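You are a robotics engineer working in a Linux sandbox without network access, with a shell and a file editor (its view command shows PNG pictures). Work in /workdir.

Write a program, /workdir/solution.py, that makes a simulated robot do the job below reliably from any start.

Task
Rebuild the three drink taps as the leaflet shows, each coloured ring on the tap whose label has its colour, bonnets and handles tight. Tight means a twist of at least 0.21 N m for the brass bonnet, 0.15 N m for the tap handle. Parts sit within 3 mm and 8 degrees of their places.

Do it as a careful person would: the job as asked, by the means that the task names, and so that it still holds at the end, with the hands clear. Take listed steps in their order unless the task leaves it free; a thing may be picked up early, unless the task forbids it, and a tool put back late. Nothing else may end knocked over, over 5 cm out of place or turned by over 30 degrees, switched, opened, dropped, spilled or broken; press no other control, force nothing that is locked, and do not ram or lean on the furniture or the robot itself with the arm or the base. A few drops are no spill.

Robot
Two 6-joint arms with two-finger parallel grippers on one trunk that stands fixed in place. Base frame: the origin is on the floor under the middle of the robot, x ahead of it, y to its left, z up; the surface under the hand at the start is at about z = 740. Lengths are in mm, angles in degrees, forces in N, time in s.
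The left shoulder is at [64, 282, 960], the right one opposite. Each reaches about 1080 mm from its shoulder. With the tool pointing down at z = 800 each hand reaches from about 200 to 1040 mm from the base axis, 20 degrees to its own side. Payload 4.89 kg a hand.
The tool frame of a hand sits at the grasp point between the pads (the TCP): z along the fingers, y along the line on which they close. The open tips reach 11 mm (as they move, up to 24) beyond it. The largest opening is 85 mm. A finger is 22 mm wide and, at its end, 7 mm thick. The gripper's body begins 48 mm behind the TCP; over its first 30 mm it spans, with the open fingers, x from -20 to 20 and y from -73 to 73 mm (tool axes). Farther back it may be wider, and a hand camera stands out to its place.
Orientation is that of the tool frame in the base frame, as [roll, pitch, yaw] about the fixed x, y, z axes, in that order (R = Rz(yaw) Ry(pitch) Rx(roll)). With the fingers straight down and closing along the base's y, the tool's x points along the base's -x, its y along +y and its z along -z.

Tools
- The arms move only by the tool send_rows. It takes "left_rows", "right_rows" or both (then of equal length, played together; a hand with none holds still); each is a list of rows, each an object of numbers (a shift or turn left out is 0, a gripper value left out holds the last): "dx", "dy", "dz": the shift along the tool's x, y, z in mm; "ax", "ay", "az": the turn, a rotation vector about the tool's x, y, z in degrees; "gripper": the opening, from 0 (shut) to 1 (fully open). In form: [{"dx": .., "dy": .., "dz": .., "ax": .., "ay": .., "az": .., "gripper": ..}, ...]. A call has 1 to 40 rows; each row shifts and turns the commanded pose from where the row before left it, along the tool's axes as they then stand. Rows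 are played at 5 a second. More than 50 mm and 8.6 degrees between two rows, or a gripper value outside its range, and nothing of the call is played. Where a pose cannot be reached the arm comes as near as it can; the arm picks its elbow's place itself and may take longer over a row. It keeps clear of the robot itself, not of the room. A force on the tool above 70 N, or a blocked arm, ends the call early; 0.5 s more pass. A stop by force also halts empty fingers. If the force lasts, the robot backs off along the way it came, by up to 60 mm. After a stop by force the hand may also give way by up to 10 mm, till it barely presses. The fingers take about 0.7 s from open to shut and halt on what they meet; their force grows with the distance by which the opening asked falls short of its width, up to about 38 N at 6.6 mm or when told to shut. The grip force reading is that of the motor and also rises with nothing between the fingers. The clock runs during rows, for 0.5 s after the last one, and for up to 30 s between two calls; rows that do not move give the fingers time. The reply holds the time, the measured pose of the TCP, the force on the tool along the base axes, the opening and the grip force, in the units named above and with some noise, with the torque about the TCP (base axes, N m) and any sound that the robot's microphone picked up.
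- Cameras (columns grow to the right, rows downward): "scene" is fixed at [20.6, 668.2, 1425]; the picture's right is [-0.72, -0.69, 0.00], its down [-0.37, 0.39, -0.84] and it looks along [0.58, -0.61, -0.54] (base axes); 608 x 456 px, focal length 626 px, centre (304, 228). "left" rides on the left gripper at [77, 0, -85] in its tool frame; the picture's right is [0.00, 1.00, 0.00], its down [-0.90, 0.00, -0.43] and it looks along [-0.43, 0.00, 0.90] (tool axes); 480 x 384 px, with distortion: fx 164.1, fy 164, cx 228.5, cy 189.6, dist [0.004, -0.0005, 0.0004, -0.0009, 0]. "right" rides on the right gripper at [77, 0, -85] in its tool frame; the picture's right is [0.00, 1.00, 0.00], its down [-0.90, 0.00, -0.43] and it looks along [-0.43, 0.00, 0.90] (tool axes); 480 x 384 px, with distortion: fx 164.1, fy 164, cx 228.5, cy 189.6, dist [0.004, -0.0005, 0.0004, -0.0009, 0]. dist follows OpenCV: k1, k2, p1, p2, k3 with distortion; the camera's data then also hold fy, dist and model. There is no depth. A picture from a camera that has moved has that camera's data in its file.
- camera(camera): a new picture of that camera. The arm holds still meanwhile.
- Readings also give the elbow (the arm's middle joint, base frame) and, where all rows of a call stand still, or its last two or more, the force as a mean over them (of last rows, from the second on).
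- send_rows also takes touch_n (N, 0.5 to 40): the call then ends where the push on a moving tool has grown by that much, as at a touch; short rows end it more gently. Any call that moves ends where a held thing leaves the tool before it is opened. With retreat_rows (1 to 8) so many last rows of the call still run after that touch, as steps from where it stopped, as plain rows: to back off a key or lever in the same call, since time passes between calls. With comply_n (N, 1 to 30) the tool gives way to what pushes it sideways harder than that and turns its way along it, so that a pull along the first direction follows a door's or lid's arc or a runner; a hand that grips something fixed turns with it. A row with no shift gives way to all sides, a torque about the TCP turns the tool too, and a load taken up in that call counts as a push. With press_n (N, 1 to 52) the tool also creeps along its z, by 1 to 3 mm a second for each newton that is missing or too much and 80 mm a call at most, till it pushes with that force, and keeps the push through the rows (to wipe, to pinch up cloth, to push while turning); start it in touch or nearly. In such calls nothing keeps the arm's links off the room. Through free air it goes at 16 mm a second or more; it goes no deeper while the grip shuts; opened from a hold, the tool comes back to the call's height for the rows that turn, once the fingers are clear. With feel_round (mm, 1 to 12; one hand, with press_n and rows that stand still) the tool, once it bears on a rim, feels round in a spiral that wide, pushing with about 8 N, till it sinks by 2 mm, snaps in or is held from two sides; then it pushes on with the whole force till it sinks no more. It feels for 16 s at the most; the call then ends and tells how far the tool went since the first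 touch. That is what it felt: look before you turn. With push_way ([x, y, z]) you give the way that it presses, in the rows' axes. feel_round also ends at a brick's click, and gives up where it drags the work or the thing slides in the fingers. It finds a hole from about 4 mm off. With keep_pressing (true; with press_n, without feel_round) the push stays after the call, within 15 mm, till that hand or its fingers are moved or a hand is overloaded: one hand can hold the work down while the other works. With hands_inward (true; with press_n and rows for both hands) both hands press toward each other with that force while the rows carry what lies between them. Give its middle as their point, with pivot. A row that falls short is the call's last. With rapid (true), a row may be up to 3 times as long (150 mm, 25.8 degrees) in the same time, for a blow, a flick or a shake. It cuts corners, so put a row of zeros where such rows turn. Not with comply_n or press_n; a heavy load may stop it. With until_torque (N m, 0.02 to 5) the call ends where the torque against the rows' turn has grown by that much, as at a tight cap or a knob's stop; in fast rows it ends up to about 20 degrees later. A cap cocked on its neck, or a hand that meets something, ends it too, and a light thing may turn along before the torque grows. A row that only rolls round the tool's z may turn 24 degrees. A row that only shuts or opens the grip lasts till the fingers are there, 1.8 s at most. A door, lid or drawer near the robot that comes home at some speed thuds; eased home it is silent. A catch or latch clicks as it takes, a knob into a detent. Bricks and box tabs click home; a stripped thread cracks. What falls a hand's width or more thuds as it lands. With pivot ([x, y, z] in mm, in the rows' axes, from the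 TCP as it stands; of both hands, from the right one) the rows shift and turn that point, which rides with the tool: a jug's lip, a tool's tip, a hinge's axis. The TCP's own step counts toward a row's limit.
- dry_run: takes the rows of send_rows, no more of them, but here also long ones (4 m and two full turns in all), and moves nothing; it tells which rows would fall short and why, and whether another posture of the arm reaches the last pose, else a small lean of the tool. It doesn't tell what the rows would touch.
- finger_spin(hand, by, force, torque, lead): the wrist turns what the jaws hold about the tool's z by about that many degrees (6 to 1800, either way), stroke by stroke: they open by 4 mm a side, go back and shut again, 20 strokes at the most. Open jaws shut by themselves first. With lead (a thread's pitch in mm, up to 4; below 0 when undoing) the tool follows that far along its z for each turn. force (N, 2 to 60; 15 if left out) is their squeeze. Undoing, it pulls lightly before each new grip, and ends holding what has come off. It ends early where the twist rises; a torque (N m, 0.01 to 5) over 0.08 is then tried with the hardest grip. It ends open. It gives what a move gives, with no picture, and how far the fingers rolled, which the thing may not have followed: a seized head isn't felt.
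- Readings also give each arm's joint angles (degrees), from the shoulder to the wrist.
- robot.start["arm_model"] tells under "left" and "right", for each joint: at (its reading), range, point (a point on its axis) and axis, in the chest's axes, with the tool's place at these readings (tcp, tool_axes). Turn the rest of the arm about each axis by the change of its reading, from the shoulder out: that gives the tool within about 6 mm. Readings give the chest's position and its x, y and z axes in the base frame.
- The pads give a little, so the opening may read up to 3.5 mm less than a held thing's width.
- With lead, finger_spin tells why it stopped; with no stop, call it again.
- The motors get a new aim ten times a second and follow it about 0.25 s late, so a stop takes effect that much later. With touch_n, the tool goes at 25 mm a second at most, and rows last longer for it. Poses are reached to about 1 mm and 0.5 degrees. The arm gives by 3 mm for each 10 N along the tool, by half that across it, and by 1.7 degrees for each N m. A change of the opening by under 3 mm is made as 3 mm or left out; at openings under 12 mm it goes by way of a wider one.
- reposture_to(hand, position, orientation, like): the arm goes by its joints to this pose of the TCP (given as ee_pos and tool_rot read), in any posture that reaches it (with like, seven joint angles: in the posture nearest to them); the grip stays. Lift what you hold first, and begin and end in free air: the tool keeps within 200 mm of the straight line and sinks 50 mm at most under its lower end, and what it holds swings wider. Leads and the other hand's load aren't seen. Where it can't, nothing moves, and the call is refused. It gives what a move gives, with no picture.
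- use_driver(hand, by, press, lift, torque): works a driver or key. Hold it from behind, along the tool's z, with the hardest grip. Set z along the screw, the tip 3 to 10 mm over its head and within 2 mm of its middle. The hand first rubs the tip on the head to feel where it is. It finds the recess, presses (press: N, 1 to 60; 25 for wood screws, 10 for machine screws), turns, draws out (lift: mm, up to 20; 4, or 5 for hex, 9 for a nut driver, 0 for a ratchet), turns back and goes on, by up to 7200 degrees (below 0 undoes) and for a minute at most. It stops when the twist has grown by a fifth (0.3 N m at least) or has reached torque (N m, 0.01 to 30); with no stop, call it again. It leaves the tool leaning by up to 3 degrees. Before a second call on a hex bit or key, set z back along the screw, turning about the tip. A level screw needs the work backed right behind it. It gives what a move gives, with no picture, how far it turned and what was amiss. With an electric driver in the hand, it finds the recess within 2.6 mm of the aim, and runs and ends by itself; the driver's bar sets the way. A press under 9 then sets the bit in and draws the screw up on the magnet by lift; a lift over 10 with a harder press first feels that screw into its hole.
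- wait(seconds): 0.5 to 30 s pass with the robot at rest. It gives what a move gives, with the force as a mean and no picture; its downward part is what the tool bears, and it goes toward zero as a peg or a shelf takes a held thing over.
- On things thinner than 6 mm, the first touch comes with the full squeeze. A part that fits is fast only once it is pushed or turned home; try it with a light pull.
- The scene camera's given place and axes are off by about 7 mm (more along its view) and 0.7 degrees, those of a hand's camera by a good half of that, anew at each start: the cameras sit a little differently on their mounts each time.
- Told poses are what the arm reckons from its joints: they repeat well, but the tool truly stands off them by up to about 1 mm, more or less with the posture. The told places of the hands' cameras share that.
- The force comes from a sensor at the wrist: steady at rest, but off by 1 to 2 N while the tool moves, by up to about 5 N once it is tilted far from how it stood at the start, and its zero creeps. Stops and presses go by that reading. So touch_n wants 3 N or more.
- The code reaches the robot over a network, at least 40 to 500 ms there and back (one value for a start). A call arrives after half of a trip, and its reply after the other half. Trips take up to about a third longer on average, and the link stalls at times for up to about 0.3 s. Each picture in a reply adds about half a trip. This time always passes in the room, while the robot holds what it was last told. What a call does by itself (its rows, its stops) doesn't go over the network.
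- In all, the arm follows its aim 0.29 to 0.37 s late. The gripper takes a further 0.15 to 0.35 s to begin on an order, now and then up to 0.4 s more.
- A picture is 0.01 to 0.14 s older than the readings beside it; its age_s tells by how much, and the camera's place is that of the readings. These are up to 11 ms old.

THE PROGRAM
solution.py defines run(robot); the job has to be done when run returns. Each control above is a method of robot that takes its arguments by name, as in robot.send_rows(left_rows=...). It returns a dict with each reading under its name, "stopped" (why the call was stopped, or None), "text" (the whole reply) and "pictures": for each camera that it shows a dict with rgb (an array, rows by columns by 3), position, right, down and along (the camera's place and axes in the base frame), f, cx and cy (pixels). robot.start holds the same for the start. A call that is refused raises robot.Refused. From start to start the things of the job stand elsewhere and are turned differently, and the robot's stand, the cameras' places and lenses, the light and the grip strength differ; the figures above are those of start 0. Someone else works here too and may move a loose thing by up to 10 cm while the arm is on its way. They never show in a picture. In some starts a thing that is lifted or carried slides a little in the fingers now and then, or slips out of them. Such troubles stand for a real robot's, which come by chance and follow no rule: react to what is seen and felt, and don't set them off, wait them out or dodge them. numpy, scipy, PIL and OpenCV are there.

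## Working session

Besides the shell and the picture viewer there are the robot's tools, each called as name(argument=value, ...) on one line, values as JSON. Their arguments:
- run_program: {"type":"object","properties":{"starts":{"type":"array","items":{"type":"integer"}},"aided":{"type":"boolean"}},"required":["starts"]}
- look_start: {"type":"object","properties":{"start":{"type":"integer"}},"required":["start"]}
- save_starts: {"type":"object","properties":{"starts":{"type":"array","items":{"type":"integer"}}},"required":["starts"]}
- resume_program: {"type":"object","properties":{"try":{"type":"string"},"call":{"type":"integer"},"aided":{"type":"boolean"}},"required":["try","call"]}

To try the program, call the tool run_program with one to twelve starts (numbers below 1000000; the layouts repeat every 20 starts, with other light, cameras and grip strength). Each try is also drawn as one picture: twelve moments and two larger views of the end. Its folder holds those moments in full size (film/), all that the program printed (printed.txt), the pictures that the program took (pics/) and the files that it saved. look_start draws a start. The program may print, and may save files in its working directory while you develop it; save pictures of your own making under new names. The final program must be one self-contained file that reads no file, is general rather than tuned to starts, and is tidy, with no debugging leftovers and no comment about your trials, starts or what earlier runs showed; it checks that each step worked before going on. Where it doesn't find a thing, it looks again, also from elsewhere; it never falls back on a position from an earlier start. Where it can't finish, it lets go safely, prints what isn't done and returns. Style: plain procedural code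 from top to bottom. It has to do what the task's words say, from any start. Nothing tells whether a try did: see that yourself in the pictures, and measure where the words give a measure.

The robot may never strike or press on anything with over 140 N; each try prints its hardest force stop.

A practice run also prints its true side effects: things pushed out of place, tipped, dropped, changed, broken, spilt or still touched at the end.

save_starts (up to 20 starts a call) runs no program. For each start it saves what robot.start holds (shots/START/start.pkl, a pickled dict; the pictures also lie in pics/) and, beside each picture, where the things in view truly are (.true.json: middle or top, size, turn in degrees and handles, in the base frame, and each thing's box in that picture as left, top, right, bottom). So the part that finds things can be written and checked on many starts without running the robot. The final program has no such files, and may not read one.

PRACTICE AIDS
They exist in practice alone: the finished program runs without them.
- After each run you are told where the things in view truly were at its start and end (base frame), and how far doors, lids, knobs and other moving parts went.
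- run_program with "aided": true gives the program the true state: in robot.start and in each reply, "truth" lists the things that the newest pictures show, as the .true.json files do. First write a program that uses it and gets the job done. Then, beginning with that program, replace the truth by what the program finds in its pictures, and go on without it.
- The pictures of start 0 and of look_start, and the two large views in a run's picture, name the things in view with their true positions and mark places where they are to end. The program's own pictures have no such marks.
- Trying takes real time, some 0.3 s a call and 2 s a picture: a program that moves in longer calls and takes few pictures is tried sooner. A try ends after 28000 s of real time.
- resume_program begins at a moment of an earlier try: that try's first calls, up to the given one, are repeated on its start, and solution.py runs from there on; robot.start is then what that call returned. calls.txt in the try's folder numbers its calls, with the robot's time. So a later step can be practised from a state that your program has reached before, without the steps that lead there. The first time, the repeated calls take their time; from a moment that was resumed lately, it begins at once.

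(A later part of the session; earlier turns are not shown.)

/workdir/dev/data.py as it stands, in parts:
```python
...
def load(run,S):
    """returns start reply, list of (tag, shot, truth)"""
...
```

```bash
cd /workdir; cat src/b_camera.py src/c_find.py
```

```text
def picture(hand):
    """A picture of the hand's camera, its place given in the frame of the TCP readings.

    'tone' holds each pixel's redness, yellowness and lightness against the table's wood;
    'clear' marks the pixels that the fingers do not cover."""
    arm = arms[hand]
    shot = io['robot'].camera(camera=hand)['pictures'][hand]
    axes = np.array([shot['right'], shot['down'], shot['along']]).T
    tcp = shot['position'] - axes @ CAMERA_AXES.T @ CAMERA_AT
    arm['offsets'].append(tcp - measured(hand)[0])
    offset = np.median(arm['offsets'], axis=0)
    smooth = cv2.GaussianBlur(shot['rgb'].astype(np.float32), (0, 0), 0.6)
    red, green, blue = np.moveaxis(smooth + 6, 2, 0)
    wooden = (green > 0.5 * red) & (green < 0.82 * red) & (blue < 0.75 * green) & (red > 70)
    if wooden.sum() > 8000 or 'wood' not in arm:
        arm['wood'] = np.median(smooth[wooden], axis=0)
    red, green, blue = np.moveaxis(np.log((smooth + 6) / (arm['wood'] + 6)), 2, 0)
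    clear = np.zeros(red.shape, np.float32)
    clear[4:int(shot['cy']) + 14, 4:-4] = 1
    return dict(shot, hand=hand, axes=axes, position=shot['position'] - offset, tcp=tcp - offset, tool=axes @ CAMERA_AXES.T,
                smooth=smooth, light=arm['wood'][0], clear=clear,
                tone=np.dstack([red - green, (red + green) / 2 - blue, (red + green) / 2]).astype(np.float32))


def camera_pose(shot, mount=None):
    mount = arms[shot['hand']]['mount'] if mount is None else mount
    return shot['position'] + shot['axes'] @ mount[3:], shot['axes'] @ Rot.from_rotvec(mount[:3], degrees=True).as_matrix()


def project(shot, points, mount=None):
    centre, axes = camera_pose(shot, mount)
    d = (np.asarray(points, float) - centre) @ axes
    depth = np.maximum(d[..., 2], 1.0)
    x, y = np.clip(d[..., 0] / depth, -3, 3), np.clip(d[..., 1] / depth, -3, 3)
    k1, k2, p1, p2, k3 = shot['dist']
    r = x * x + y * y
    s = 1 + r * (k1 + r * (k2 + r * k3))
    return np.stack([shot['cx'] + shot['f'] * (x * s + 2 * p1 * x * y + p2 * (r + 2 * x * x)),
                     shot['cy'] + shot['fy'] * (y * s + p1 * (r + 2 * y * y) + 2 * p2 * x * y)], -1)


def sample(image, uv):
    flat = np.asarray(uv, np.float32).reshape(len(uv), -1, 2)
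    values = cv2.remap(image, flat[..., 0], flat[..., 1], cv2.INTER_LINEAR)
    return values.reshape(np.shape(uv)[:-1] + image.shape[2:])


def place(pose, points):
    """Points given in the frame (x, y, yaw) of a thing on the table, in the base frame."""
    c, s = np.cos(np.radians(pose[2])), np.sin(np.radians(pose[2]))
    return np.asarray(points, float) @ np.array([[c, s, 0], [-s, c, 0], [0, 0, 1]]) + [pose[0], pose[1], 0]


def local(pose, points):
    return place((0, 0, -pose[2]), np.asarray(points, float) - [pose[0], pose[1], 0])


def grid(centre, half, step, z):
    x, y = (c + np.arange(-h, h + step / 2, step) for c, h in zip(centre, np.broadcast_to(half, 2)))
    return np.stack(np.broadcast_arrays(x[None, :], y[:, None], z), -1)


def circle(centre, radius, count=24):
    """Points of a level circle, each with its direction along the line."""
    a = np.arange(count) * 2 * np.pi / count
    out = np.c_[np.cos(a), np.sin(a), 0 * a]
    return np.stack([np.asarray(centre, float) + radius * out, np.c_[-out[:, 1], out[:, 0], 0 * a]], 1)


def rectangle(centre, half, spacing=7.0):
    points = []
    for along, side in itertools.product((0, 1), (-1, 1)):
        for s in np.arange(-half[along] + 4, half[along] - 3.9, spacing):
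            points.append([np.array(centre, float) + np.eye(3)[along] * s + np.eye(3)[1 - along] * side * half[1 - along],
                           np.eye(3)[along]])
    return np.array(points)


def find_edges(shot, points, ahead, reach, mount=None):
    """Looks across an outline for the nearest strong edge; gives its pixels, the normals and which were found."""
    uv = project(shot, points, mount)
    along = project(shot, ahead, mount) - uv
    along /= np.linalg.norm(along, axis=1)[:, None] + 1e-9
    normal = np.c_[-along[:, 1], along[:, 0]]
    t = np.arange(-reach - 1, reach + 1.01, 0.25)
    line = uv[:, None] + t[None, :, None] * normal[:, None]
    profile = sum(sample(shot['smooth'], line + k * along[:, None]) for k in (-0.7, 0, 0.7)) / 3
    slope, t = np.linalg.norm(profile[:, 4:] - profile[:, :-4], axis=2), t[2:-2]
    peak = np.zeros(slope.shape, bool)
    peak[:, 2:-2] = (slope[:, 2:-2] >= slope[:, 1:-3]) & (slope[:, 2:-2] >= slope[:, 3:-1])
    best = np.clip((slope * peak * np.exp(-0.5 * (t / (0.9 * reach)) ** 2)).argmax(1), 2, len(t) - 3)
    index = np.arange(len(best))
    before, top, after = (slope[index, best + k] for k in (-2, 0, 2))
    shift = t[best] + 0.5 * np.clip(0.5 * (before - after) / np.minimum(before - 2 * top + after, -1e-6), -1, 1)
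    clear = sample(shot['clear'], uv) > 0.99
    return uv + shift[:, None] * normal, normal, clear & peak[index, best] & (top > 0.06 * shot['light']), clear


def ramp(value, low, high):
    return np.clip((value - low) / (high - low), 0, 1)


def looks(tone, what):
    """How much a tone looks like a material or colour, from 0 to 1."""
    red, yellow, light = np.moveaxis(tone, -1, 0)
    if what == 'wood':
        return ramp(abs(red + 0.03), 0.2, 0.13) * ramp(abs(yellow + 0.08), 0.4, 0.28) * ramp(light, -0.9, -0.7)
    if what == 'red':
        return ramp(red, 0.08, 0.22)
    if what == 'blue':
        return ramp(red, -0.36, -0.44) * ramp(yellow, -0.75, -0.9)
    if what == 'yellow':
        return ramp(yellow, 0.12, 0.3) * ramp(red, 0.03, -0.02)
    grey = ramp(red, -0.15, -0.22) * ramp(yellow, -0.35, -0.5)
    return grey * (ramp(light, -0.15, -0.3) if what == 'dark' else ramp(light, -0.25, -0.05))


def layers(shots, z, *materials):
    """For each picture, a map of the table at height z: where the materials show, and where it sees at all."""
    spots = grid(*AREA, MAP_STEP, z)
    found, seen = [], []
    for shot in shots:
        uv = project(shot, spots)
        seen.append(sample(shot['clear'], uv))
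        found.append(sum(sample(looks(shot['tone'], what), uv) for what in materials) * seen[-1])
    return np.array(found), np.array(seen)


def usual(shots, z, *materials):
    found, seen = layers(shots, z, *materials)
    return found.sum(0) / np.maximum(seen.sum(0), 1)


def best_pose(patches, yaws):
    """The pose at which rectangles (map, centres, half size) of a thing's own frame cover the most of their maps."""
    size = max(np.hypot(*(np.abs(centres).max(0) + half)) for _, centres, half in patches)
    around = grid((0, 0), np.ceil(size / MAP_STEP) * MAP_STEP, MAP_STEP, 0)
    best = (-np.inf, None)
    for yaw in yaws:
        spots, score = local((0, 0, yaw), around)[..., :2], 0
        for layer, centres, half in patches:
            kernel = sum(ramp(abs(spots - centre) - half, MAP_STEP / 2, -MAP_STEP / 2).prod(-1) for centre in centres)
            score = score + cv2.filter2D(layer.astype(np.float32), -1, kernel / kernel.sum(), borderType=cv2.BORDER_CONSTANT)
        if score.max() > best[0]:
            row, column = np.unravel_index(score.argmax(), score.shape)
            best = (score.max(), np.r_[grid(*AREA, MAP_STEP, 0)[row, column, :2], yaw])
    return best


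def rough_head(shots):
    labels, wood = usual(shots, LABEL_Z, *COLOURS), layers(shots, TABLE, 'wood')[0].max(0)
    steel = usual(shots, LABEL_Z, 'dark', 'white')
    score, pose = best_pose([(2 * labels, [(x, LABEL_Y) for x in TAP_X], LABEL_HALF),
                             (0.4 * wood, [(0, LABEL_Y - 30)], (140, 10)), (0.4 * steel, [(0, 0)], (140, 30))], range(0, 360, 3))
    return pose if score > 1.0 else None


def rough_rack(shots):
    dark, wood = usual(shots, RACK_Z, 'dark'), layers(shots, TABLE, 'wood')[0].max(0)
    x, y = RACK_HALF
    score, pose = best_pose([(2 * dark, [(0, 0)], RACK_HALF), (0.5 * wood, [(-x - 20, 0), (x + 20, 0)], (12, y)),
                             (0.5 * wood, [(0, -y - 20), (0, y + 20)], (x, 12))], range(0, 180, 4))
    return pose if score > 2.2 else None


def rough_leaflet(shots):
    """Middle of the leaflet's lower edge; its x axis points to the back."""
    wood = layers(shots, TABLE, 'wood')[0].max(0)
    paper = usual(shots, TABLE, 'white') * (1 - wood)
    score, pose = best_pose([(paper, [(15, 0)], (15, LEAFLET_HALF)), (wood, [(-15, 0)], (15, LEAFLET_HALF)),
                             (0.5 * wood, [(15, -LEAFLET_HALF - 30), (15, LEAFLET_HALF + 30)], (15, 30))], range(-30, 31, 2))
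    return pose if score > 1.5 else None


def fit_outline(shots, pose, outline, reaches, calibrate=()):
    """Lays an outline on the pictures' edges. Gives its pose, the share of it that fits and the camera's mount,
    of which the entries named in calibrate are fitted along."""
    mount, calibrate = arms[shots[0]['hand']]['mount'].copy(), list(calibrate)
    values = np.r_[pose, mount[calibrate]]
    for reach in reaches:
        points, ahead = place(values, outline[:, 0]), place(values, outline[:, 0] + 0.1 * outline[:, 1])
        edges = [find_edges(shot, points, ahead, reach, mount) for shot in shots]
        if sum(found.sum() for _, _, found, _ in edges) < 8:
            return np.array(pose, float), 0.0, mount
        start = values

        def misses(v):
            mount[calibrate] = v[3:]
            spots = place(v, outline[:, 0])
            return np.concatenate([((project(shot, spots, mount) - uv) * normal).sum(1)[found]
                                   for shot, (uv, normal, found, _) in zip(shots, edges)] + [0.01 * (v - start)])

        values = least_squares(misses, start, loss='cauchy', f_scale=0.15 * reach, xtol=1e-5).x
    close = (abs(misses(values)[:-len(values)]) < 0.6).sum()
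    return values[:3], close / max(sum(clear.sum() for _, _, _, clear in edges), 1), mount


def head_outline(necks):
    lines = [rectangle((x, LABEL_Y, LABEL_Z), LABEL_HALF) for x in TAP_X]
    return np.concatenate(lines + [circle((x, 0, NECK_Z), r) for x in TAP_X for r in NECK_RADII if necks])


def clearance(points):
    """Distance of each point from the head, the rack and the leaflet; below zero inside them."""
    points = np.asarray(points, float)
    room = np.full(points.shape[:-1], np.inf)
    for name, low, high in BLOCKS:
        if name in world:
            spots = local(world[name], points)
            if name == 'leaflet':
                spots[..., 0] = 0.8 * (spots[..., 0] - LEAFLET_LEAN * (spots[..., 2] - TABLE))
            beyond = np.maximum(np.array(low) - spots, spots - np.array(high))
            room = np.minimum(room, np.linalg.norm(np.maximum(beyond, 0), axis=-1) + np.minimum(beyond.max(-1), 0))
    return room


def in_sight(shot, point, margin):
    centre = camera_pose(shot)[0]
    rim = project(shot, circle(point, 16, 8)[:, 0])
    return sample(shot['clear'], rim).min() > 0.99 and clearance(np.linspace(point, centre, 60)).min() > margin


def colour_of(tone):
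    return max(HUES, key=lambda name: np.dot(tone * TONE_WEIGHT, HUES[name]))


def kind_of(shape, colour):
    return colour + ' ring' if shape == 'ring' else shape


def part_match(shot, near, shape, span):
    """Best place within span for a round top with a hole: its score, its middle and the top's tone."""
    height, radius = SHAPES[shape]
    spots = grid(near[:2], span, span / 9, near[2] + height).reshape(-1, 1, 3)
    hole, inner, outer, beyond = (sample(shot['tone'], project(shot, spots + circle((0, 0, 0), r, 16)[:, 0]))
                                  for r in (2, 7, radius - 2.2, radius + 2.5))
    top = (inner + outer).mean(1) / 2
    rim = np.minimum(np.linalg.norm((outer - beyond) * TONE_WEIGHT, axis=2), 0.6).mean(1)
    mottle = np.linalg.norm((np.concatenate([inner, outer], 1) - top[:, None]) * TONE_WEIGHT, axis=2).mean(1)
    score = rim + 0.5 * np.minimum(top[:, 2] - hole[..., 2].mean(1), 0.8) - mottle
    best = score.argmax()
    return score[best], spots[best, 0], top[best]


def locate(shot, near, shape, span):
    middle = part_match(shot, near, shape, span)[1]
    return part_match(shot, (*middle[:2], near[2]), shape, span / 8)


def stands_out(shot, spot):
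    """Whether a spot has a part's colour, or else wood all round it."""
    own, around = (sample(shot['tone'], project(shot, points)) for points in (grid(spot[:2], 8, 2, spot[2]), circle(spot, 32)[:, 0]))
    return max(looks(own, colour).mean() for colour in COLOURS) > 0.25 or looks(around, 'wood').mean() > 0.8


def find_parts(shot):
    """The bushes, bonnets and rings that stand on the table in a picture; any other distinct spot is a stray."""
    eye = camera_pose(shot)[0]
    spots = grid(*AREA, 2.5, TABLE + 9)
    uv = project(shot, spots)
    tone = sample(shot['tone'], uv)
    ground = (cv2.medianBlur(np.clip(tone * 80 + 128, 0, 255).astype(np.uint8), 31) - 128.0) / 80
    odd = cv2.GaussianBlur(np.linalg.norm((tone - ground) * TONE_WEIGHT, axis=2), (0, 0), 2.5)
    peaks = (odd == cv2.dilate(odd, np.ones((11, 11)))) & (odd > 0.25) & (looks(ground, 'wood') > 0.2)
    peaks &= (sample(shot['clear'], uv) > 0.99) & (np.linalg.norm(spots - eye, axis=2) < SIGHT)
    parts = []
    for spot, below, strength in zip(spots[peaks], ground[peaks], odd[peaks]):
        if clearance(spot) < 3:
            continue
        fits = []
        for shape in SHAPES:
            score, middle, top = locate(shot, (*spot[:2], TABLE), shape, 18)
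            colour = colour_of(top - below)
            if colour in {'bush': ('white',), 'bonnet': ('yellow', 'white'), 'ring': COLOURS}[shape] and in_sight(shot, middle, 0):
                fits.append(dict(kind=kind_of(shape, colour), at=middle[:2], score=score, range=np.linalg.norm(middle - eye)))
        best = max(fits, key=lambda fit: fit['score'], default=None)
        if best and best['score'] > 0.4:
            parts.append(best)
        elif strength > 0.4 and in_sight(shot, spot, 5) and stands_out(shot, spot):
            parts.append(dict(kind='stray', at=spot[:2], score=0.05, range=np.linalg.norm(spot - eye)))
    parts.sort(key=lambda part: -part['score'])
    return [part for i, part in enumerate(parts) if all(np.hypot(*(part['at'] - other['at'])) > 20 for other in parts[:i])]


def exact_middle(shot, shape, near, foot=TABLE):
    height, radius = SHAPES[shape]
    outline = np.concatenate([circle((0, 0, foot + height), r) for r in (HOLE_RADIUS, radius)])
    pose, share, _ = fit_outline([shot], (*near, 0), outline, (1.5, 1.2))
    return pose[:2], share


def plan_view(shot, near):
    """What a picture from right above shows at a spot: the part's kind, its middle and, if it lies on its side,
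    the direction of its axis. None if no part is there."""
    spots = grid(near, 45, 1.0, TABLE + 15)
    tone = sample(shot['tone'], project(shot, spots))
    table = clearance(spots) > 2
    tint = tone - np.median(tone[table], axis=0)
    odd = (np.linalg.norm((tint * TONE_WEIGHT)[..., :2], axis=2) > 0.33) & table
    odd = cv2.morphologyEx(odd.astype(np.uint8), cv2.MORPH_OPEN, np.ones((3, 3)))
    found = []
    for contour in cv2.findContours(odd, cv2.RETR_EXTERNAL, cv2.CHAIN_APPROX_SIMPLE)[0]:
        inside = cv2.fillConvexPoly(np.zeros_like(odd), cv2.convexHull(contour), 1) > 0
        middle = spots[inside][:, :2].mean(0)
        if not 120 < inside.sum() < 1200 or np.hypot(*(middle - near)) > 25:
            continue
        colour = colour_of(np.median(tint[inside & (odd > 0)], axis=0))
        spread, axes = np.linalg.eigh(np.cov(spots[inside][:, :2].T))
        roundness = max(locate(shot, (*middle, TABLE), shape, 4)[0] for shape in SHAPES)
        lying = np.sqrt(spread[1] / spread[0]) > roundness + 0.76
        across = np.sqrt(12 * spread[1] if lying else 16 * spread[0])
        shape = 'bush' if colour == 'white' else 'bonnet' if colour == 'yellow' and across > 28 else 'ring'
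        log('plan', colour, round(across, 1), round(np.sqrt(spread[1] / spread[0]), 2), round(roundness, 2))  #D
        found.append((kind_of(shape, colour), middle, np.degrees(np.arctan2(axes[1, 0], axes[0, 0])) if lying else None))
    return min(found, key=lambda part: np.hypot(*(part[1] - near)), default=None)


def right_way_up(shot, shape, near):
    """Seen from right above, a part's upper face is plain up to its hole; its lower face is countersunk or hollow."""
    height, radius = SHAPES[shape]
    xy = exact_middle(shot, shape, locate(shot, (*near, TABLE), shape, 4)[1][:2])[0]
    light = shot['rgb'].sum(2, dtype=np.float32)
    hole, face, *between = (sample(light, project(shot, circle((*xy, TABLE + height), r, 36)[:, 0]))
                            for r in (3.0, 7.3, *np.arange(HOLE_RADIUS + 0.4, radius - 2.5, 0.6)))
    shade = np.median((face - between) / np.maximum(face - hole, 1), axis=1).max()
    log('shade', shape, round(shade, 2))  #D
    return shade < PLAIN_FACE


def rack_outline(shot, pose):
    """The rack's outline against the table: of each side the lower edge where the camera sees that side."""
    outline = rectangle((0, 0, RACK_Z), RACK_HALF, 5.0)
    eye = local(pose, camera_pose(shot)[0])
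    outward = outline[:, 1, [1, 0]] * np.sign(outline[:, 0, :2])
    outline[((eye[:2] - outline[:, 0, :2]) * outward).sum(1) > 0, 0, 2] = TABLE
    return outline


def unmasked(shot):
    """The picture for a look between the fingers."""
    return dict(shot, clear=np.ones_like(shot['clear']))


def note_parts(shot):
    """Brings the list of loose parts up to date with a picture."""
    seen = [part for part in find_parts(shot) if part['at'][1] < PARTS_LEFT_LIMIT
            and ('stray' not in part['kind'] or all(np.hypot(*(part['at'] - at)) > 20 for at in world['blanks']))]
    eye = camera_pose(shot)[0]
    for old in world['parts']:
        spot = np.r_[old['at'], TABLE + 14]
        same = [part for part in seen if np.hypot(*(part['at'] - old['at'])) < 15]
        if same:
            votes = dict(old['votes'])
            votes[same[0]['kind']] = votes.get(same[0]['kind'], 0) + same[0]['score']
            same[0].update(old if old['range'] < same[0]['range'] - 100 else {}, votes=votes, kind=max(votes, key=votes.get))
        elif np.linalg.norm(spot - eye) > min(old['range'] + 50, 450) or not in_sight(shot, spot, 12):
            seen.append(old)
    for part in seen:
        part.setdefault('votes', {part['kind']: part['score']})
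    world['parts'] = seen
```

```bash
cd /workdir; cat src/d_look.py src/f_fit.py; cat dev/x6.py dev/sum.sh dev/ev.sh dev/logwrap.py; head -c 3000 runs/032_start214/log.txt
```

```text
def tap_at(index):
    return place(world['head'], (TAP_X[index], 0, 0))[:2]


def wrist_yaw(hand, xy, *yaws):
    """Of equally good yaws the one that the wrist reaches with the least turning."""
    middle = heading(hand, xy)
    return min((middle + wrap(yaw - middle) for yaw in yaws),
               key=lambda yaw: (abs(yaw - middle) > WRIST_LIMIT, abs(yaw - arms[hand]['yaw'])))


def move_freely(hand, p, yaw, **options):
    """A move that must not meet anything. False if the held thing was lost on the way."""
    stopped = move(hand, p, yaw, **options)
    if stopped: log('travel stopped', stopped, measured(hand)[0])  #D
    if stopped and 'left the' not in stopped:
        raise RuntimeError('the %s arm was stopped on its way (%s)' % (hand, stopped))
    return not stopped


def travel(hand, xy, z, yaw, height=0.0, opening=None):
    """Up to a safe height, across, and down to z, the other arm parked. False if the held thing was lost on the way."""
    if world['working'] != hand:
        park(world['working'])
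        world['working'] = hand
    here = arms[hand]['p']
    height = max(height, world['safe'])
    legs = [((*here[:2], height), None, None)] if here[2] < height - 2 else []
    legs += [((*xy, max(height, z)), yaw, opening)] + ([((*xy, z), None, None)] if z < height else [])
    return all(move_freely(hand, p, leg_yaw, opening=leg_opening, settle=i == len(legs) - 1)
               for i, (p, leg_yaw, leg_opening) in enumerate(legs))


def park(hand):
    travel(hand, PARK[hand][:2], PARK[hand][2], -70 if hand == 'right' else 0, VIEW_Z)


def look(hand, xy, z, yaw):
    """A picture with the TCP as near to xy as the arm reaches."""
    out = np.array(xy, float) - arms[hand]['base']
    xy = arms[hand]['base'] + out * min(1, REACH / np.hypot(*out))
    z = max(z, world['safe']) if clearance(np.r_[xy, z - 24]) < 60 else z
    travel(hand, xy, z, wrist_yaw(hand, xy, yaw), min(z, VIEW_Z))
    return picture(hand)


def calibrate(hand):
    """Fits a camera's mount and the head's pose to views from all sides. Gives the pose, or None, and the higher views."""
    arm, head = arms[hand], world['head']
    middle = heading(hand, head)
    yaws = sorted(middle + wrap(head[2] + 90 * k - middle) for k in range(4))
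    high = [look(hand, tap_at(1), 960, yaw) for yaw in yaws]
    low = []
    for index, k in ((2, 3), (0, 3), (0, 2), (2, 1), (1, 0), (0, 1)):
        travel(hand, tap_at(index), 925, wrist_yaw(hand, tap_at(index), yaws[k]), opening=85)
        low.append(picture(hand))
    head, share, arm['mount'] = fit_outline(high, head, head_outline(False), (8, 6, 5, 4, 3), range(3, 6))
    head, share, arm['mount'] = fit_outline(high + low, head, head_outline(True), (3, 3, 2, 1.5, 1.5), range(6))
    log('calibrated' if hand == 'left' else 'right calibrated', head, share, arm['mount'])  #D
    if share < 0.55:
        arm['mount'] = np.zeros(6)
        return None, high
    return head, high


def read_labels(shots):
    """The labels' colours, tap by tap."""
    cover = {}
    for (index, x), colour, shot in itertools.product(enumerate(TAP_X), COLOURS, shots):
        uv = project(shot, place(world['head'], grid((x, LABEL_Y), LABEL_HALF, 2, LABEL_Z)))
        share = (looks(sample(shot['tone'], uv), colour) * sample(shot['clear'], uv)).mean()
        cover[index, colour] = cover.get((index, colour), 0) + share
    return max(itertools.permutations(COLOURS), key=lambda order: sum(cover[pair] for pair in enumerate(order)))


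def survey():
    """Finds the head, the rack, the leaflet and the loose parts, and calibrates both hand cameras on the head."""
    shots = []
    for shift in (0, -60, 40):
        shots += [look('left', (x + shift, y + shift / 2), VIEW_Z, yaw + shift / 2) for x, y, yaw in VIEWS['left']]
        found = dict(head=rough_head(shots), rack=rough_rack(shots), leaflet=rough_leaflet(shots))
        world.update({name: pose for name, pose in found.items() if pose is not None})
        log('rough', found)  #D
        head, close = calibrate('left') if 'head' in world and 'rack' in world else (None, None)
        if head is not None:
            break
    else:
        raise RuntimeError('the tap head and the rack were not both found')
    world.update(head=head, table=layers(shots, TABLE, 'wood')[0].max(0))
    world['labels'] = read_labels(close)
    for shot in shots:
        note_parts(shot)
    darkness = [sum(sample(shot['tone'], project(shot, place(world['rack'], [(x, y, 835) for y in RACK_Y])))[:, 2].mean()
                    for shot in shots if in_sight(shot, np.r_[world['rack'][:2], 870], 0)) for x in RACK_X.values()]
    world['rack'][2] += 180 if darkness[0] < darkness[1] else 0
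    log('parts', world['labels'], darkness, world['rack'], [(p['kind'], p['at'].round()) for p in world['parts']])  #D
    calibrate('right')


def head_in_place(shot, index, frontal):
    """Checks the head against a picture taken over a tap; a view of all the labels also follows a small shift."""
    fits = [fit_outline([shot], world['head'], head_outline(False), reaches) for reaches in ((1.5, 1.2), (4, 2, 1.5))]
    pose, share, _ = fits[int(fits[1][1] > fits[0][1] + 0.1)]
    shift = np.hypot(*(place(pose, (TAP_X[index], 0, 0))[:2] - tap_at(index)))
    log('head', index, round(share, 2), place(pose, (TAP_X[index], 0, 0))[:2] - tap_at(index))  #D
    if frontal and share > 0.7 and shift > 0.6:
        world['head'] = pose
        return True
    return share > 0.5 and shift < 2


def find_head_again(height):
    for spread in (0, 90):
        head = world['head']
        shots = [look('left', head[:2] + spread * direction(yaw), max(height, 1000), yaw)
                 for yaw in head[2] + np.array([30, 90, 150])]
        pose = rough_head(shots)
        if pose is not None:
            pose, share, _ = fit_outline(shots, pose, head_outline(False), (5, 4, 3, 2, 1.5))
            log('head again', pose, share)  #D
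            if share > 0.45:
                world['head'] = pose
                return
    raise RuntimeError('the tap head was not found again')


def find_rack():
    """Measures the rack from right above it."""
    for yaw in world['rack'][2] + np.array([180, 180, 120, 240, 90]):
        before = world['rack']
        shot = look('left', before[:2] + CAMERA_AT[0] * direction(yaw), 960, yaw)
        pose, share, _ = fit_outline([shot], before, rack_outline(shot, before), (4, 3, 2, 1.5))
        if share < 0.55:
            pose = rough_rack([shot])
            if pose is None:
                continue
            pose[2] = before[2] + wrap(2 * (pose[2] - before[2])) / 2
            pose, share, _ = fit_outline([shot], pose, rack_outline(shot, pose), (5, 3, 2, 1.5))
        log('rack', pose, round(share, 2))  #D
        world['rack'] = pose
        if share > 0.5 and np.hypot(*(pose - before)[:2]) < 25:
            return
    raise RuntimeError('the rack was not found again')


def height():
    return measured('left')[0][2]


def pressing(rows, force, **options):
    """Plays rows while the left hand presses down; returns why they were stopped, or None."""
    stopped = send('left', rows, press_n=force, **options)['stopped']
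    p, rotation = measured('left')
    set_belief('left', p - [0, 0, 0.3 * max(reading('left', 'contact_force')[2], 0)], rotation)
    return stopped


def lower_home(aim, top, seat):
    """Lowers the held part from top to seat, feeling for the way where it meets a rim. True if it got there."""
    kind, yaw = arms['left']['held'], arms['left']['yaw']
    move('left', (*aim, top), settle=True)
    for radius in (3, 4, 6, 0):
        stopped = move('left', (*aim, seat - 5), yaw, step=3, touch_n=4)
        log('lowered', measured('left')[0] - [*aim, seat], reading('left', 'contact_force'), (stopped or '')[:40])  #D
        before = height()
        if radius and before > seat + 3.5 and holding('left'):
            stopped = pressing([{}] * 5, 6, feel_round=radius)
            log('felt', radius, measured('left')[0] - [*aim, seat], reading('left', 'contact_force'), (stopped or '')[:60])  #D
        if not holding('left'):
            log('ODD lost lowering')  #D
            move('left', (*aim, top), yaw)
            release('left')
            return not move('left', (*aim, seat + 2), yaw, step=5, touch_n=4) and seize('left', kind)
        if height() < seat + 3.5:
            return True
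        if height() > before - 2:
            move('left', (*aim, before + 4), yaw, settle=True)
    return False


def let_go():
    release('left')
    move('left', arms['left']['p'] + [0, 0, 30], step=15)


def put_back(hand):
    """Returns the held part to the table or to its place in the rack."""
    kind = arms[hand]['held']
    if kind not in RACK_X:
        return set_down(hand)
    xy, take = rack_slot(kind, world['rack']), HOLD[kind]['take']
    if carry(hand, xy, take + 45, wrist_yaw(hand, xy, world['rack'][2] + 180)):
        lower_home(xy, take + 40, take)
    if holding(hand):
        let_go()


def over_tap(index):
    """Brings the held part over its tap. Returns where the TCP has to go down, or None if the part was lost."""
    shape = shape_of(arms['left']['held'])
    hold = HOLD[shape]
    for _ in range(3):
        head = world['head']
        yaw = wrist_yaw('left', tap_at(index), *((head[2], head[2] + 180) if shape == 'lever' else (head[2] + 90,)))
        if not carry('left', tap_at(index), hold['hover'], yaw):
            return None
        shot = picture('left')
        if head_in_place(shot, index, shape != 'lever'):
            break
        find_head_again(hold['carry'])
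    else:
        raise RuntimeError('the tap head is not where it was measured')
    if shape not in SHAPES:
        return tap_at(index)
    foot = shot['tcp'][2] - (arms['left']['gripped_at'] - TABLE)
    score, middle, _ = part_match(unmasked(shot), (*shot['tcp'][:2], foot), shape, 6)
    xy, share = exact_middle(unmasked(shot), shape, middle[:2], foot)
    log('in hand', round(score, 2), round(share, 2), turn_z(-yaw).apply([*(xy - shot['tcp'][:2]), 0])[:2])  #D
    off_middle = np.dot(xy - shot['tcp'][:2], direction(yaw)) if share > 0.3 else 0.0
    return tap_at(index) - off_middle * direction(yaw)


def regrip(index, z):
    """Lets go, winds the wrist back as far as it goes and takes hold again."""
    kind, xy = arms['left']['held'], tap_at(index)
    release('left')
    move('left', (*xy, z), heading('left', xy) + WRIST_LIMIT - 2, settle=True)
    world['zero'] = reading('left', 'moment')[2]
    return seize('left', kind)


def turn_left_over(index):
    return arms['left']['yaw'] - (heading('left', tap_at(index)) - WRIST_LIMIT + 2)


def nudge(angle):
    """Turns the held part a little; returns the torque with which it then resists being tightened."""
    send('left', [{'az': angle}, {}, {}])
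    set_belief('left', arms['left']['p'], measured('left')[1])
    return reading('left', 'moment')[2] - world['zero']


def tighten(thread, index):
    """Turns on in small steps while the twist grows. True when it is firm, or stays high while the pads slip."""
    twists = []
    while turn_left_over(index) > 8:
        twists.append(nudge(4.0))
        high = sum(twist > thread['enough'] for twist in twists)
        if high > 10 or (high > 1 and twists[-1] > thread['firm']):
            log('curve', np.array(twists))  #D
            return True
        if len(twists) > 3 and max(twists[-4:]) < 0.06:
            break
    log('curve on', np.array(twists))  #D
    return False


def screw_down(kind, index):
    """Turns a bonnet or a handle down its thread and tightens it. What binds before the thread's end is backed off."""
    thread, turned = THREAD[kind], 0.0
    for _ in range(18):
        start, count = arms['left']['yaw'], int(turn_left_over(index) / 22)
        stopped = count > 0 and pressing([{'az': 22.0}] * count, 3, until_torque=0.12)
        log('stroke', count, measured('left')[0] - [*tap_at(index), 0], round(arms['left']['yaw']), reading('left', 'contact_force'), (stopped or '')[:40])  #D
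        if stopped and turned + start - arms['left']['yaw'] < thread['turn']:
            log('ODD binds')  #D
            pressing([{'az': -22.0}] * max(1, int((start - arms['left']['yaw']) / 22)), 3)
        elif stopped and tighten(thread, index):
            log('turned', round(turned + start - arms['left']['yaw']))  #D
            if kind == 'handle':
                # The lever has twisted in its slot; this takes it back toward straight.
                log('back', round(nudge(-8.0), 2))  #R nudge(-8.0)
            return True
        turned += start - arms['left']['yaw']
        if turn_left_over(index) < 60 and not regrip(index, min(height(), thread['hold'])):
            break
    return False


def mount(kind, index):
    """Fetches one part and fits it to a tap."""
    shape = shape_of(kind)
    hold = HOLD[shape]
    for _ in range(5):
        log('==', kind, index)  #D
        if shape in RACK_X:
            fetch_from_rack(kind)
        else:
            fetch_part(kind)
        aim = over_tap(index)
        if aim is not None and lower_home(aim, hold['hover'] - 3, hold['seat']):
            break
        if holding('left'):
            log('ODD put back')  #D
            move('left', (*arms['left']['p'][:2], hold['hover']), step=8)
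            put_back('left')
    else:
        raise RuntimeError('the %s did not go onto its tap' % kind)
    if shape in RACK_X:
        world[kind] += 1
    tight = shape not in THREAD or screw_down(kind, index)
    if shape == 'handle':
        world['safe'] = 1010
    if holding('left'):
        let_go()
    if not tight:
        raise RuntimeError('the %s did not get tight' % kind)


def clear_hands():
    """Puts down what the working hand still holds and takes it out of the way."""
    hand = world['working']
    try:
        if holding(hand):
            put_back(hand)
        park(hand)
    except RuntimeError as trouble:
        print('The %s hand could not be cleared: %s.' % (hand, trouble))
        grip(hand, 50)


def run(robot):
    begin(robot)
    steps = [(shape, index) for shape in ('lever', 'bush', 'bonnet', 'ring', 'handle') for index in range(3)]
    try:
        survey()
        while steps:
            shape, index = steps[0]
            mount(kind_of(shape, world['labels'][index]), index)
            steps.pop(0)
    except Exception as trouble:
        import traceback; traceback.print_exc()  #D
        print('Stopped: %s. Not done: %s.' % (trouble, ', '.join('%s on tap %d' % (shape, index + 1) for shape, index in steps)))
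    clear_hands()
def main(robot):
    begin(robot); first=True
    for hand in ('left','right'):
        other='right' if hand=='left' else 'left'
        park(other); travel(hand,(520,-100),935,heading(hand,(520,-100)))
        p0=arms[hand]['p'].copy(); R=tool_rotation(arms[hand]['yaw'])
        for x in (280,320,360,400,860,900,940):
            line=''
            for y in range(-480,481,80):
                d=R.inv().apply(np.array([x,y,935.])-p0); 
                rows=[dict(dx=float(d[0]),dy=float(d[1]),dz=float(d[2])),dict(dz=170.0)]
                r=robot.robot.dry_run(**{hand+'_rows':rows})
                if first or (x==280 and y==-320): print({k:v for k,v in r.items() if k!='pictures'}); first=False
                line+=' .' if 'short' not in r['text'] or 'no row' in r['text'].lower() else ' X'
                log(hand,x,y,r['text'][:300].replace('\n',' '))
            print(hand,x,line)
for d in /workdir/runs/$1_start*; do echo "# ${d##*_start} $(head -c 200 $d/printed.txt | head -2) felt:$(grep -c felt $d/log.txt) turned:$(grep -o 'turned [0-9]*' $d/log.txt | cut -c8- | tr '\n' ' ') back:$(grep -o 'back .*' $d/log.txt | cut -c6- | tr '\n' ' ')"
grep -E "LOST|SOUND|travel|touched|head again|ODD" $d/log.txt | cut -c1-190 | head -${2:-8}; done
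for d in /workdir/runs/$1*; do echo "# ${d##*/}"; grep -E "== TIP|== b|== .*ring|ODD|LOST|plan|shade|travel|SOUND|touched${2:+|$2}" $d/log.txt | cut -c1-150 | sed -E 's/^\[[0-9]+\|([0-9]+)\|[0-9]+s\]/\1/; s/ODD stray//; s/[][()]//g; s/ +/ /g' | awk '{printf "%s; ", $0} END{print ""}' | sed 's/; \([0-9]*\) ==/\n\1 ==/g'; done


import pickle
np.set_printoptions(precision=2,suppress=True,linewidth=250)
class Log:
    def __init__(s,robot):
        s.robot=robot; s.start=robot.start; s.Refused=robot.Refused; s.log=[('start',{},s.pack(robot.start))]; s.truth=robot.start.get('truth'); s.n=0; s.out=open('log.txt','w')
    def pack(s,r):
        r=dict(r); r.pop('text',None)
        if r.get('pictures'): r['pictures']={k:dict(v,rgb=cv2.imencode('.png',v['rgb'])[1]) for k,v in r['pictures'].items()}
        return r
    def __getattr__(s,n):
        f=getattr(s.robot,n)
        def g(**kw):
            r=f(**kw); s.log.append((n,kw,s.pack(r))); s.n+=1
            if r.get('truth'): s.truth=r['truth']
            for k in r:
                if ('sound' in k or 'hear' in k) and r[k]: log('SOUND',k,r[k])
            return r
        return g
    def note(s,*a): s.log.append(('note',a,{}))
    def save(s):
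        pickle.dump(s.log,open('log.pkl','wb')); s.out.close()
def log(*a):
    r=io['robot']; t=' '.join(str(x) for x in a).replace('np.float64','').replace('np.float32','').replace('array','')
    r.note(t); r.out.write(f"[{r.n}|{len(r.log)-1}|{io['reply']['time_s']:.0f}s] {t}\n"); r.out.flush()
real_run=run
def run(robot):
    robot=Log(robot)
    try: (main if 'main' in globals() else real_run)(robot)
    finally:
        log('END'); robot.save()
[3|4|8s] left 280 -480 left hand would fall short: row 1, 2 (row 1: the arm would meet the other arm; short by 120.0 mm and 0.0 degrees; no clear posture reaches the last pose from here; it does with the tool turned by [-24.0, 18.0, 0.0] degrees about the base axes)
[3|5|8s] left 280 -400 left hand would fall short: row 1, 2 (row 1: the arm would meet the other arm; short by 75.0 mm and 0.0 degrees; no clear posture reaches the last pose from here; it does with the tool turned by [-24.0, 18.0, 0.0] degrees about the base axes)
[3|6|8s] left 280 -320 left hand would fall short: row 1, 2 (row 1: the arm would meet the other arm; short by 55.0 mm and 0.0 degrees; no clear posture reaches the last pose from here; it does with the tool turned by [-12.0, 9.0, 0.0] degrees about the base axes)
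[3|7|8s] left 280 -240 left hand would fall short: row 1, 2 (row 1: the arm would meet the other arm; short by 10.0 mm and 0.0 degrees; another posture of the arm reaches the last pose)
[3|8|8s] left 280 -160 every row is in reach
[3|9|8s] left 280 -80 every row is in reach
[3|10|8s] left 280 0 every row is in reach
[3|11|8s] left 280 80 every row is in reach
[3|12|8s] left 280 160 every row is in reach
[3|13|8s] left 280 240 every row is in reach
[3|14|8s] left 280 320 left hand would fall short: row 2 (row 2: the arm would meet the robot's body; short by 69.0 mm and 0.0 degrees; another posture of the arm reaches the last pose)
[3|15|8s] left 280 400 left hand would fall short: row 2 (row 2: the arm would meet the robot's body; short by 89.0 mm and 0.0 degrees; another posture of the arm reaches the last pose)
[3|16|8s] left 280 480 left hand would fall short: row 2 (row 2: the arm would meet the robot's body; short by 84.0 mm and 0.0 degrees; another posture of the arm reaches the last pose)
[3|17|8s] left 320 -480 left hand would fall short: row 1, 2 (row 1: joint 3 at its end (1 is at the shoulder); short by 54.0 mm and 0.0 degrees; no clear posture reaches the last pose from here)
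[3|18|8s] left 320 -400 left hand would fall short: row 1, 2 (row 1: the arm would meet the other arm; short by 38.0 mm and 0.0 degrees; no clear posture reaches the last pose from here; it does with the tool turned by [-12.0, 9.0, 0.0] degrees about the base axes)
[3|19|8s] left 320 -320 left hand would fall short: row 1, 2 (row 1: the arm would meet the other arm; short by 9.0 mm and 0.0 degrees; another posture of the arm reaches the last pose)
[3|20|8s] left 320 -240 every row is in reach
[3|21|8s] left 320 -160 every row is in reach
[3|22|8s] left 320 -80 every row is in reach
[3|23|8s] left 320 0 every row is in reach
[3|24|8s] left 320 80 every row is in reach
[3|25|8s] left 320 160 every row is in reach
[3|26|8s] left 320 240 every row is in reach
[3|27|8s] left 320 320 every row is in reach
[3|28|8s] left 320 400 left hand would fall short: row 2 (row 2: the arm would meet the robot's body; short by 44.0 mm and 0.0 degrees; no clear posture reaches the last pose from here;
```

```bash
cd /workdir; ls shots | head -30 | tr '\n' ' '; python - <<'E'
import json,glob,numpy as np
P=[]
for s in sorted(glob.glob('shots/*')):
    fs=glob.glob(s+'/pics/*scene*.true.json')
    if not fs: continue
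    t=json.load(open(fs[0]))
    if s==sorted(glob.glob('shots/*'))[0]: print(json.dumps(t)[:1500])
    break
E
grep -E "^\[.*right (280|320|360) -(240|320|400|480)" runs/032_start214/log.txt | cut -c1-260
```

```text
0 1 10 11 12 13 14 15 16 17 18 19 2 3 4 5 6 7 8 9 {"time_s": 0.0, "things": [{"name": "tap head", "centre": [653.0, 103.0, 796.0], "size": [290.0, 160.0, 112.0], "yaw": -86.0, "tilt": 0, "foot_top_z": [740.0, 852.0], "box": [160, 201, 342, 360]}, {"name": "tap lever", "centre": [584.0, 330.0, 777.0], "size": [13.0, 13.0, 64.0], "yaw": -81.0, "tilt": 0, "foot_top_z": [745.0, 808.0], "box": [167, 351, 177, 379]}, {"name": "nylon bush", "centre": [580.0, -323.0, 744.0], "size": [21.0, 20.0, 8.0], "yaw": -110.0, "tilt": 0, "foot_top_z": [740.0, 748.0], "box": [424, 213, 434, 221]}, {"name": "blue ring", "centre": [441.0, 145.0, 747.0], "size": [24.0, 23.0, 14.0], "yaw": 56.0, "tilt": 0, "foot_top_z": [740.0, 754.0], "box": [323, 358, 340, 376]}, {"name": "tap lever", "centre": [643.0, 340.0, 777.0], "size": [13.0, 13.0, 64.0], "yaw": -81.0, "tilt": 0, "foot_top_z": [745.0, 808.0], "box": [137, 334, 148, 360]}, {"name": "nylon bush", "centre": [714.0, -236.0, 744.0], "size": [21.0, 20.0, 8.0], "yaw": 24.0, "tilt": 0, "foot_top_z": [740.0, 748.0], "box": [348, 205, 358, 213]}, {"name": "red ring", "centre": [688.0, -85.0, 747.0], "size": [24.0, 23.0, 14.0], "yaw": -43.0, "tilt": 0, "foot_top_z": [740.0, 754.0], "box": [308, 235, 321, 247]}, {"name": "tap lever", "centre": [703.0, 349.0, 777.0], "size": [13.0, 13.0, 64.0], "yaw": -81.0, "tilt": 0, "foot_top_z": [745.0, 808.0], "box": [108, 318, 120, 345]}, {"name": "nylon bush", "centre": [530.0, 78.0, 744.0], "size": [21.0, 20.0, 8.0], "yaw": -54.0, "tilt": 0, "foot_top_z": [740.0
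[7|99|38s] right 280 -480 right hand would fall short: row 2 (row 2: the arm would meet the robot's body; short by 82.0 mm and 0.0 degrees; another posture of the arm reaches the last pose)
[7|100|38s] right 280 -400 right hand would fall short: row 2 (row 2: the arm would meet the robot's body; short by 89.0 mm and 0.0 degrees; another posture of the arm reaches the last pose)
[7|101|38s] right 280 -320 right hand would fall short: row 2 (row 2: the arm would meet the robot's body; short by 68.0 mm and 0.0 degrees; another posture of the arm reaches the last pose)
[7|102|38s] right 280 -240 every row is in reach
[7|112|38s] right 320 -480 right hand would fall short: row 2 (row 2: the arm would meet the robot's body; short by 28.0 mm and 0.0 degrees; no clear posture reaches the last pose from here; it does with the tool turned by [-14.0, -5.0, 0.0] degrees about the 
[7|113|38s] right 320 -400 right hand would fall short: row 2 (row 2: the arm would meet the robot's body; short by 41.0 mm and 0.0 degrees; no clear posture reaches the last pose from here; it does with the tool turned by [-14.0, -5.0, 0.0] degrees about the 
[7|114|38s] right 320 -320 every row is in reach
[7|115|38s] right 320 -240 every row is in reach
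[7|125|38s] right 360 -480 every row is in reach
[7|126|38s] right 360 -400 every row is in reach
[7|127|38s] right 360 -320 every row is in reach
[7|128|38s] right 360 -240 every row is in reach
```

```bash
cd /workdir; python - <<'E'
import json,glob,numpy as np
P={}
for s in range(20):
    for f in glob.glob(f'shots/{s}/pics/*.true.json'):
        for t in json.load(open(f))['things']:
            P.setdefault(t['name'],set()).add((s,*t['centre']))
for k,v in P.items():
    a=np.array(sorted(v)); print(k,len(a),a[:,1:].min(0),a[:,1:].max(0))
a=np.array(sorted(set().union(*[v for k,v in P.items() if any(w in k for w in('bush','ring','bonnet'))])))
print(a[np.argsort(a[:,1])[:12]])
E
grep -nE "ODD|tipped|LOST|travel|==" runs/031_start214/log.txt | cut -c1-200 | head -40
```

```text
tap head 20 [493. -49. 796.] [768. 147. 796.]
tap lever 60 [479. 223. 777.] [790. 403. 777.]
nylon bush 60 [ 370. -323.  744.] [839. 231. 744.]
blue ring 20 [ 394. -375.  747.] [765. 145. 747.]
red ring 20 [ 431. -297.  747.] [797.  42. 747.]
yellow ring 20 [ 369. -386.  747.] [736.  81. 747.]
brass bonnet 60 [ 360. -423.  750.] [805. 239. 750.]
tap handle 60 [502. 277. 810.] [780. 460. 810.]
[[   4.  360. -143.  750.]
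 [   6.  369.  -99.  747.]
 [  15.  370. -122.  744.]
 [   5.  374.    6.  744.]
 [   2.  377.   -8.  750.]
 [   2.  379.  -89.  750.]
 [   5.  384. -301.  750.]
 [  18.  385.  121.  750.]
 [   6.  389. -158.  744.]
 [   5.  394.  -68.  747.]
 [  12.  394. -269.  747.]
 [   9.  396.   12.  750.]]
9:[165|174|233s] == TIP bush 2
12:[176|188|252s] tipped [ 405. -290.] [ 404.4 -290.8  759.1] 20.8
14:[187|201|268s] ODD stray stray [ 395. -270.] 776 ('bush', ([ 396.13, -271.46]), (-69.40943926434329))
17:[198|215|287s] tipped [ 405. -290.] [ 405.3 -290.3  759.2] 20.8
18:[206|224|299s] == TIP red ring 1
20:[212|232|308s] ODD width red ring 0.0
21:[213|234|310s] == TIP bonnet 1
24:[224|248|328s] tipped [ 535. -235.] [ 535.  -234.4  765.3] 30.7
25:[232|257|339s] == TIP yellow ring 2
28:[242|270|358s] tipped [ 360. -330.] [ 360.7 -329.9  760.7] 23.9
30:[253|283|374s] ODD stray stray [ 352.5 -312.5] 776 ('yellow ring', ([ 353.1 , -313.59]), (-69.24422263367768))
33:[264|297|393s] tipped [ 360. -330.] [ 360.4 -330.1  759. ] 23.9
34:[272|306|404s] == lever 0
39:[290|329|435s] == lever 1
45:[308|353|466s] == lever 2
50:[325|375|493s] == bush 0
52:[330|382|505s] ODD stray bush [ 407.75 -163.5 ] 776 ('bush', ([ 407.25, -163.01]), None)
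57:[340|397|525s] travel stopped stopped in row 3 (left hand): the held thing left the tool; the commanded pose is now the measured one [ 429.7 -113.5  795.5]
58:[340|398|525s] LOST bush [ 429.7 -113.5  795.5] 0.0
59:[345|404|532s] == bush 0
61:[350|411|544s] ODD stray bush [ 412.75 -150.75] 775 ('bush', ([ 413.19, -148.91]), None)
69:[368|437|578s] == bush 1
71:[373|444|589s] ODD stray bush [ 398.5 -276. ] 775 ('bush', ([ 398.82, -274.9 ]), None)
75:[384|459|609s] tipped [ 430. -300.] [ 430.2 -299.2  759.4] 20.1
77:[395|472|625s] ODD stray bush [ 701.75 -303.  ] 776 ('bush', ([ 701.33, -303.5 ]), None)
83:[411|494|650s] ODD stray bush [ 595. -185.] 776 ('bush', ([ 595.04, -184.97]), None)
88:[421|509|671s] travel stopped stopped in row 4 (left hand): the held thing left the tool; the commanded pose is now the measured one [ 587.  -112.6  794.9]
89:[421|510|671s] LOST bush [ 587.  -112.6  794.9] 0.0
90:[426|516|679s] == bush 1
92:[431|523|691s] ODD stray bush [ 581.75 -185.75] 776 ('bush', ([ 581.99, -184.84]), None)
96:[442|538|710s] tipped [ 290. -300.] [ 296.4 -297.2  794.8] 20.1
98:[453|551|724s] ODD stray bush [ 303.75 -297.  ] 833 ('bush', ([ 303.69, -296.68]), None)
102:[461|563|738s] ODD width bush 0.0
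103:[470|573|754s] ODD stray stray [525.  397.5] 774 None
105:[480|585|769s] ODD stray stray [ 303.25 -298.25] 834 ('bush', ([ 303.31, -297.08]), None)
109:[488|597|784s] ODD width bush 0.0
111:[499|610|802s] ODD stray stray [ 303.5  -298.75] 834 ('bush', ([ 303.67, -297.  ]), None)
115:[507|622|817s] ODD width bush 0.0
117:[518|635|836s] ODD stray stray [ 303.5  -298.75] 834 ('bush', ([ 303.61, -296.8 ]), None)
121:[526|647|850s] ODD width bush 0.0
```

```bash
cd /workdir; cat dev/t21.py; cat dev/x5.py; ls runs | tail -30 | tr '\n' ' '
```

```text
from t5 import *
np.set_printoptions(precision=2)
S.log=lambda *a: None
out=[]
def feat(sh,shape,near):
    h,R=S.SHAPES[shape]
    xy=S.exact_middle(sh,shape,S.locate(sh,(*near,740),shape,4)[1][:2])[0]
    g=sh['rgb'].sum(2,dtype=np.float32)
    ring=lambda r: S.sample(g,S.project(sh,S.circle((*xy,740+h),r,36)[:,0]))
    hole,face=ring(3.0),ring(7.3)
    return [np.median((face-ring(r))/np.maximum(face-hole,1)) for r in np.arange(3.5,6.01,0.1)]
for run in sorted(glob.glob('../runs/029_*')+glob.glob('../runs/03[01]_*')):
    for i,t,sh,T in replay(run):
        m=re.match(r'INSPECT (\w+) (bush|\w+ ring) (\d+) (-?\d+) (\[.*\]) (\d+)',t)
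        if m and m.group(3)!='775':
            c=eval(m.group(5))[:2]; shape=m.group(2).split()[-1]
            if S.locate(sh,(*c,740),shape,6)[0]>0.5: out.append((run[-12:],i,shape,int(m.group(6))>20,sh['tcp'][2],feat(sh,shape,c)))
        if t.startswith('ODD stray'): last=t
        if t.startswith('shade') and 'bonnet' not in t and sh['tcp'][2]<800:
            c=nums(last.split("',")[1])[:2]; out.append((run[-12:],i,t.split()[1],nums(t)[0]>0.22,sh['tcp'][2],feat(sh,t.split()[1],c)))
pickle.dump(out,open('/tmp/f.pkl','wb'))
def main(robot):
    begin(robot); survey()
    for kind in ():
        fetch_from_rack(kind); over_tap(0); put_back('left')
    for kind,n in (('bush',2),('red ring',1),('bonnet',1),('yellow ring',2)):
        part=min((p for p in world['parts'] if p['kind']==kind),key=lambda p:np.hypot(*(p['at']-TIP_AT)))
        if not reaches('right',part['at']): continue
        log('== TIP',kind,n)
        forget(part); wish=heading('right',TIP_AT)-70
        approach('right',kind,part['at'],grasp_yaw('right',part['at'],HOLD[shape_of(kind)],wish))
        if not pick('right',kind,part['at'],None,TIP_FROM): continue
        world['fallen'].add(kind)
        tip_over(wish)
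        if n==2:
            at=arms['right']['p'][:2]
            near=min(world['parts'],key=lambda p:np.hypot(*(p['at']-at)))
            stand_up(near)
    for shape in ('lever','bush','bonnet','ring','handle'):
        for index in range(3):
            mount(kind_of(shape, world['labels'][index]), index)
    clear_hands()
026_start137 026_start138 026_start139 026_start200 026_start201 026_start202 026_start203 026_start204 026_start205 026_start206 027_start207 027_start208 028_start132 028_start137 028_start205 028_start209 028_start210 028_start211 029_start124 029_start130 029_start131 029_start135 030_start124 030_start135 030_start212 030_start213 031_start124 031_start135 031_start214 032_start214 
```

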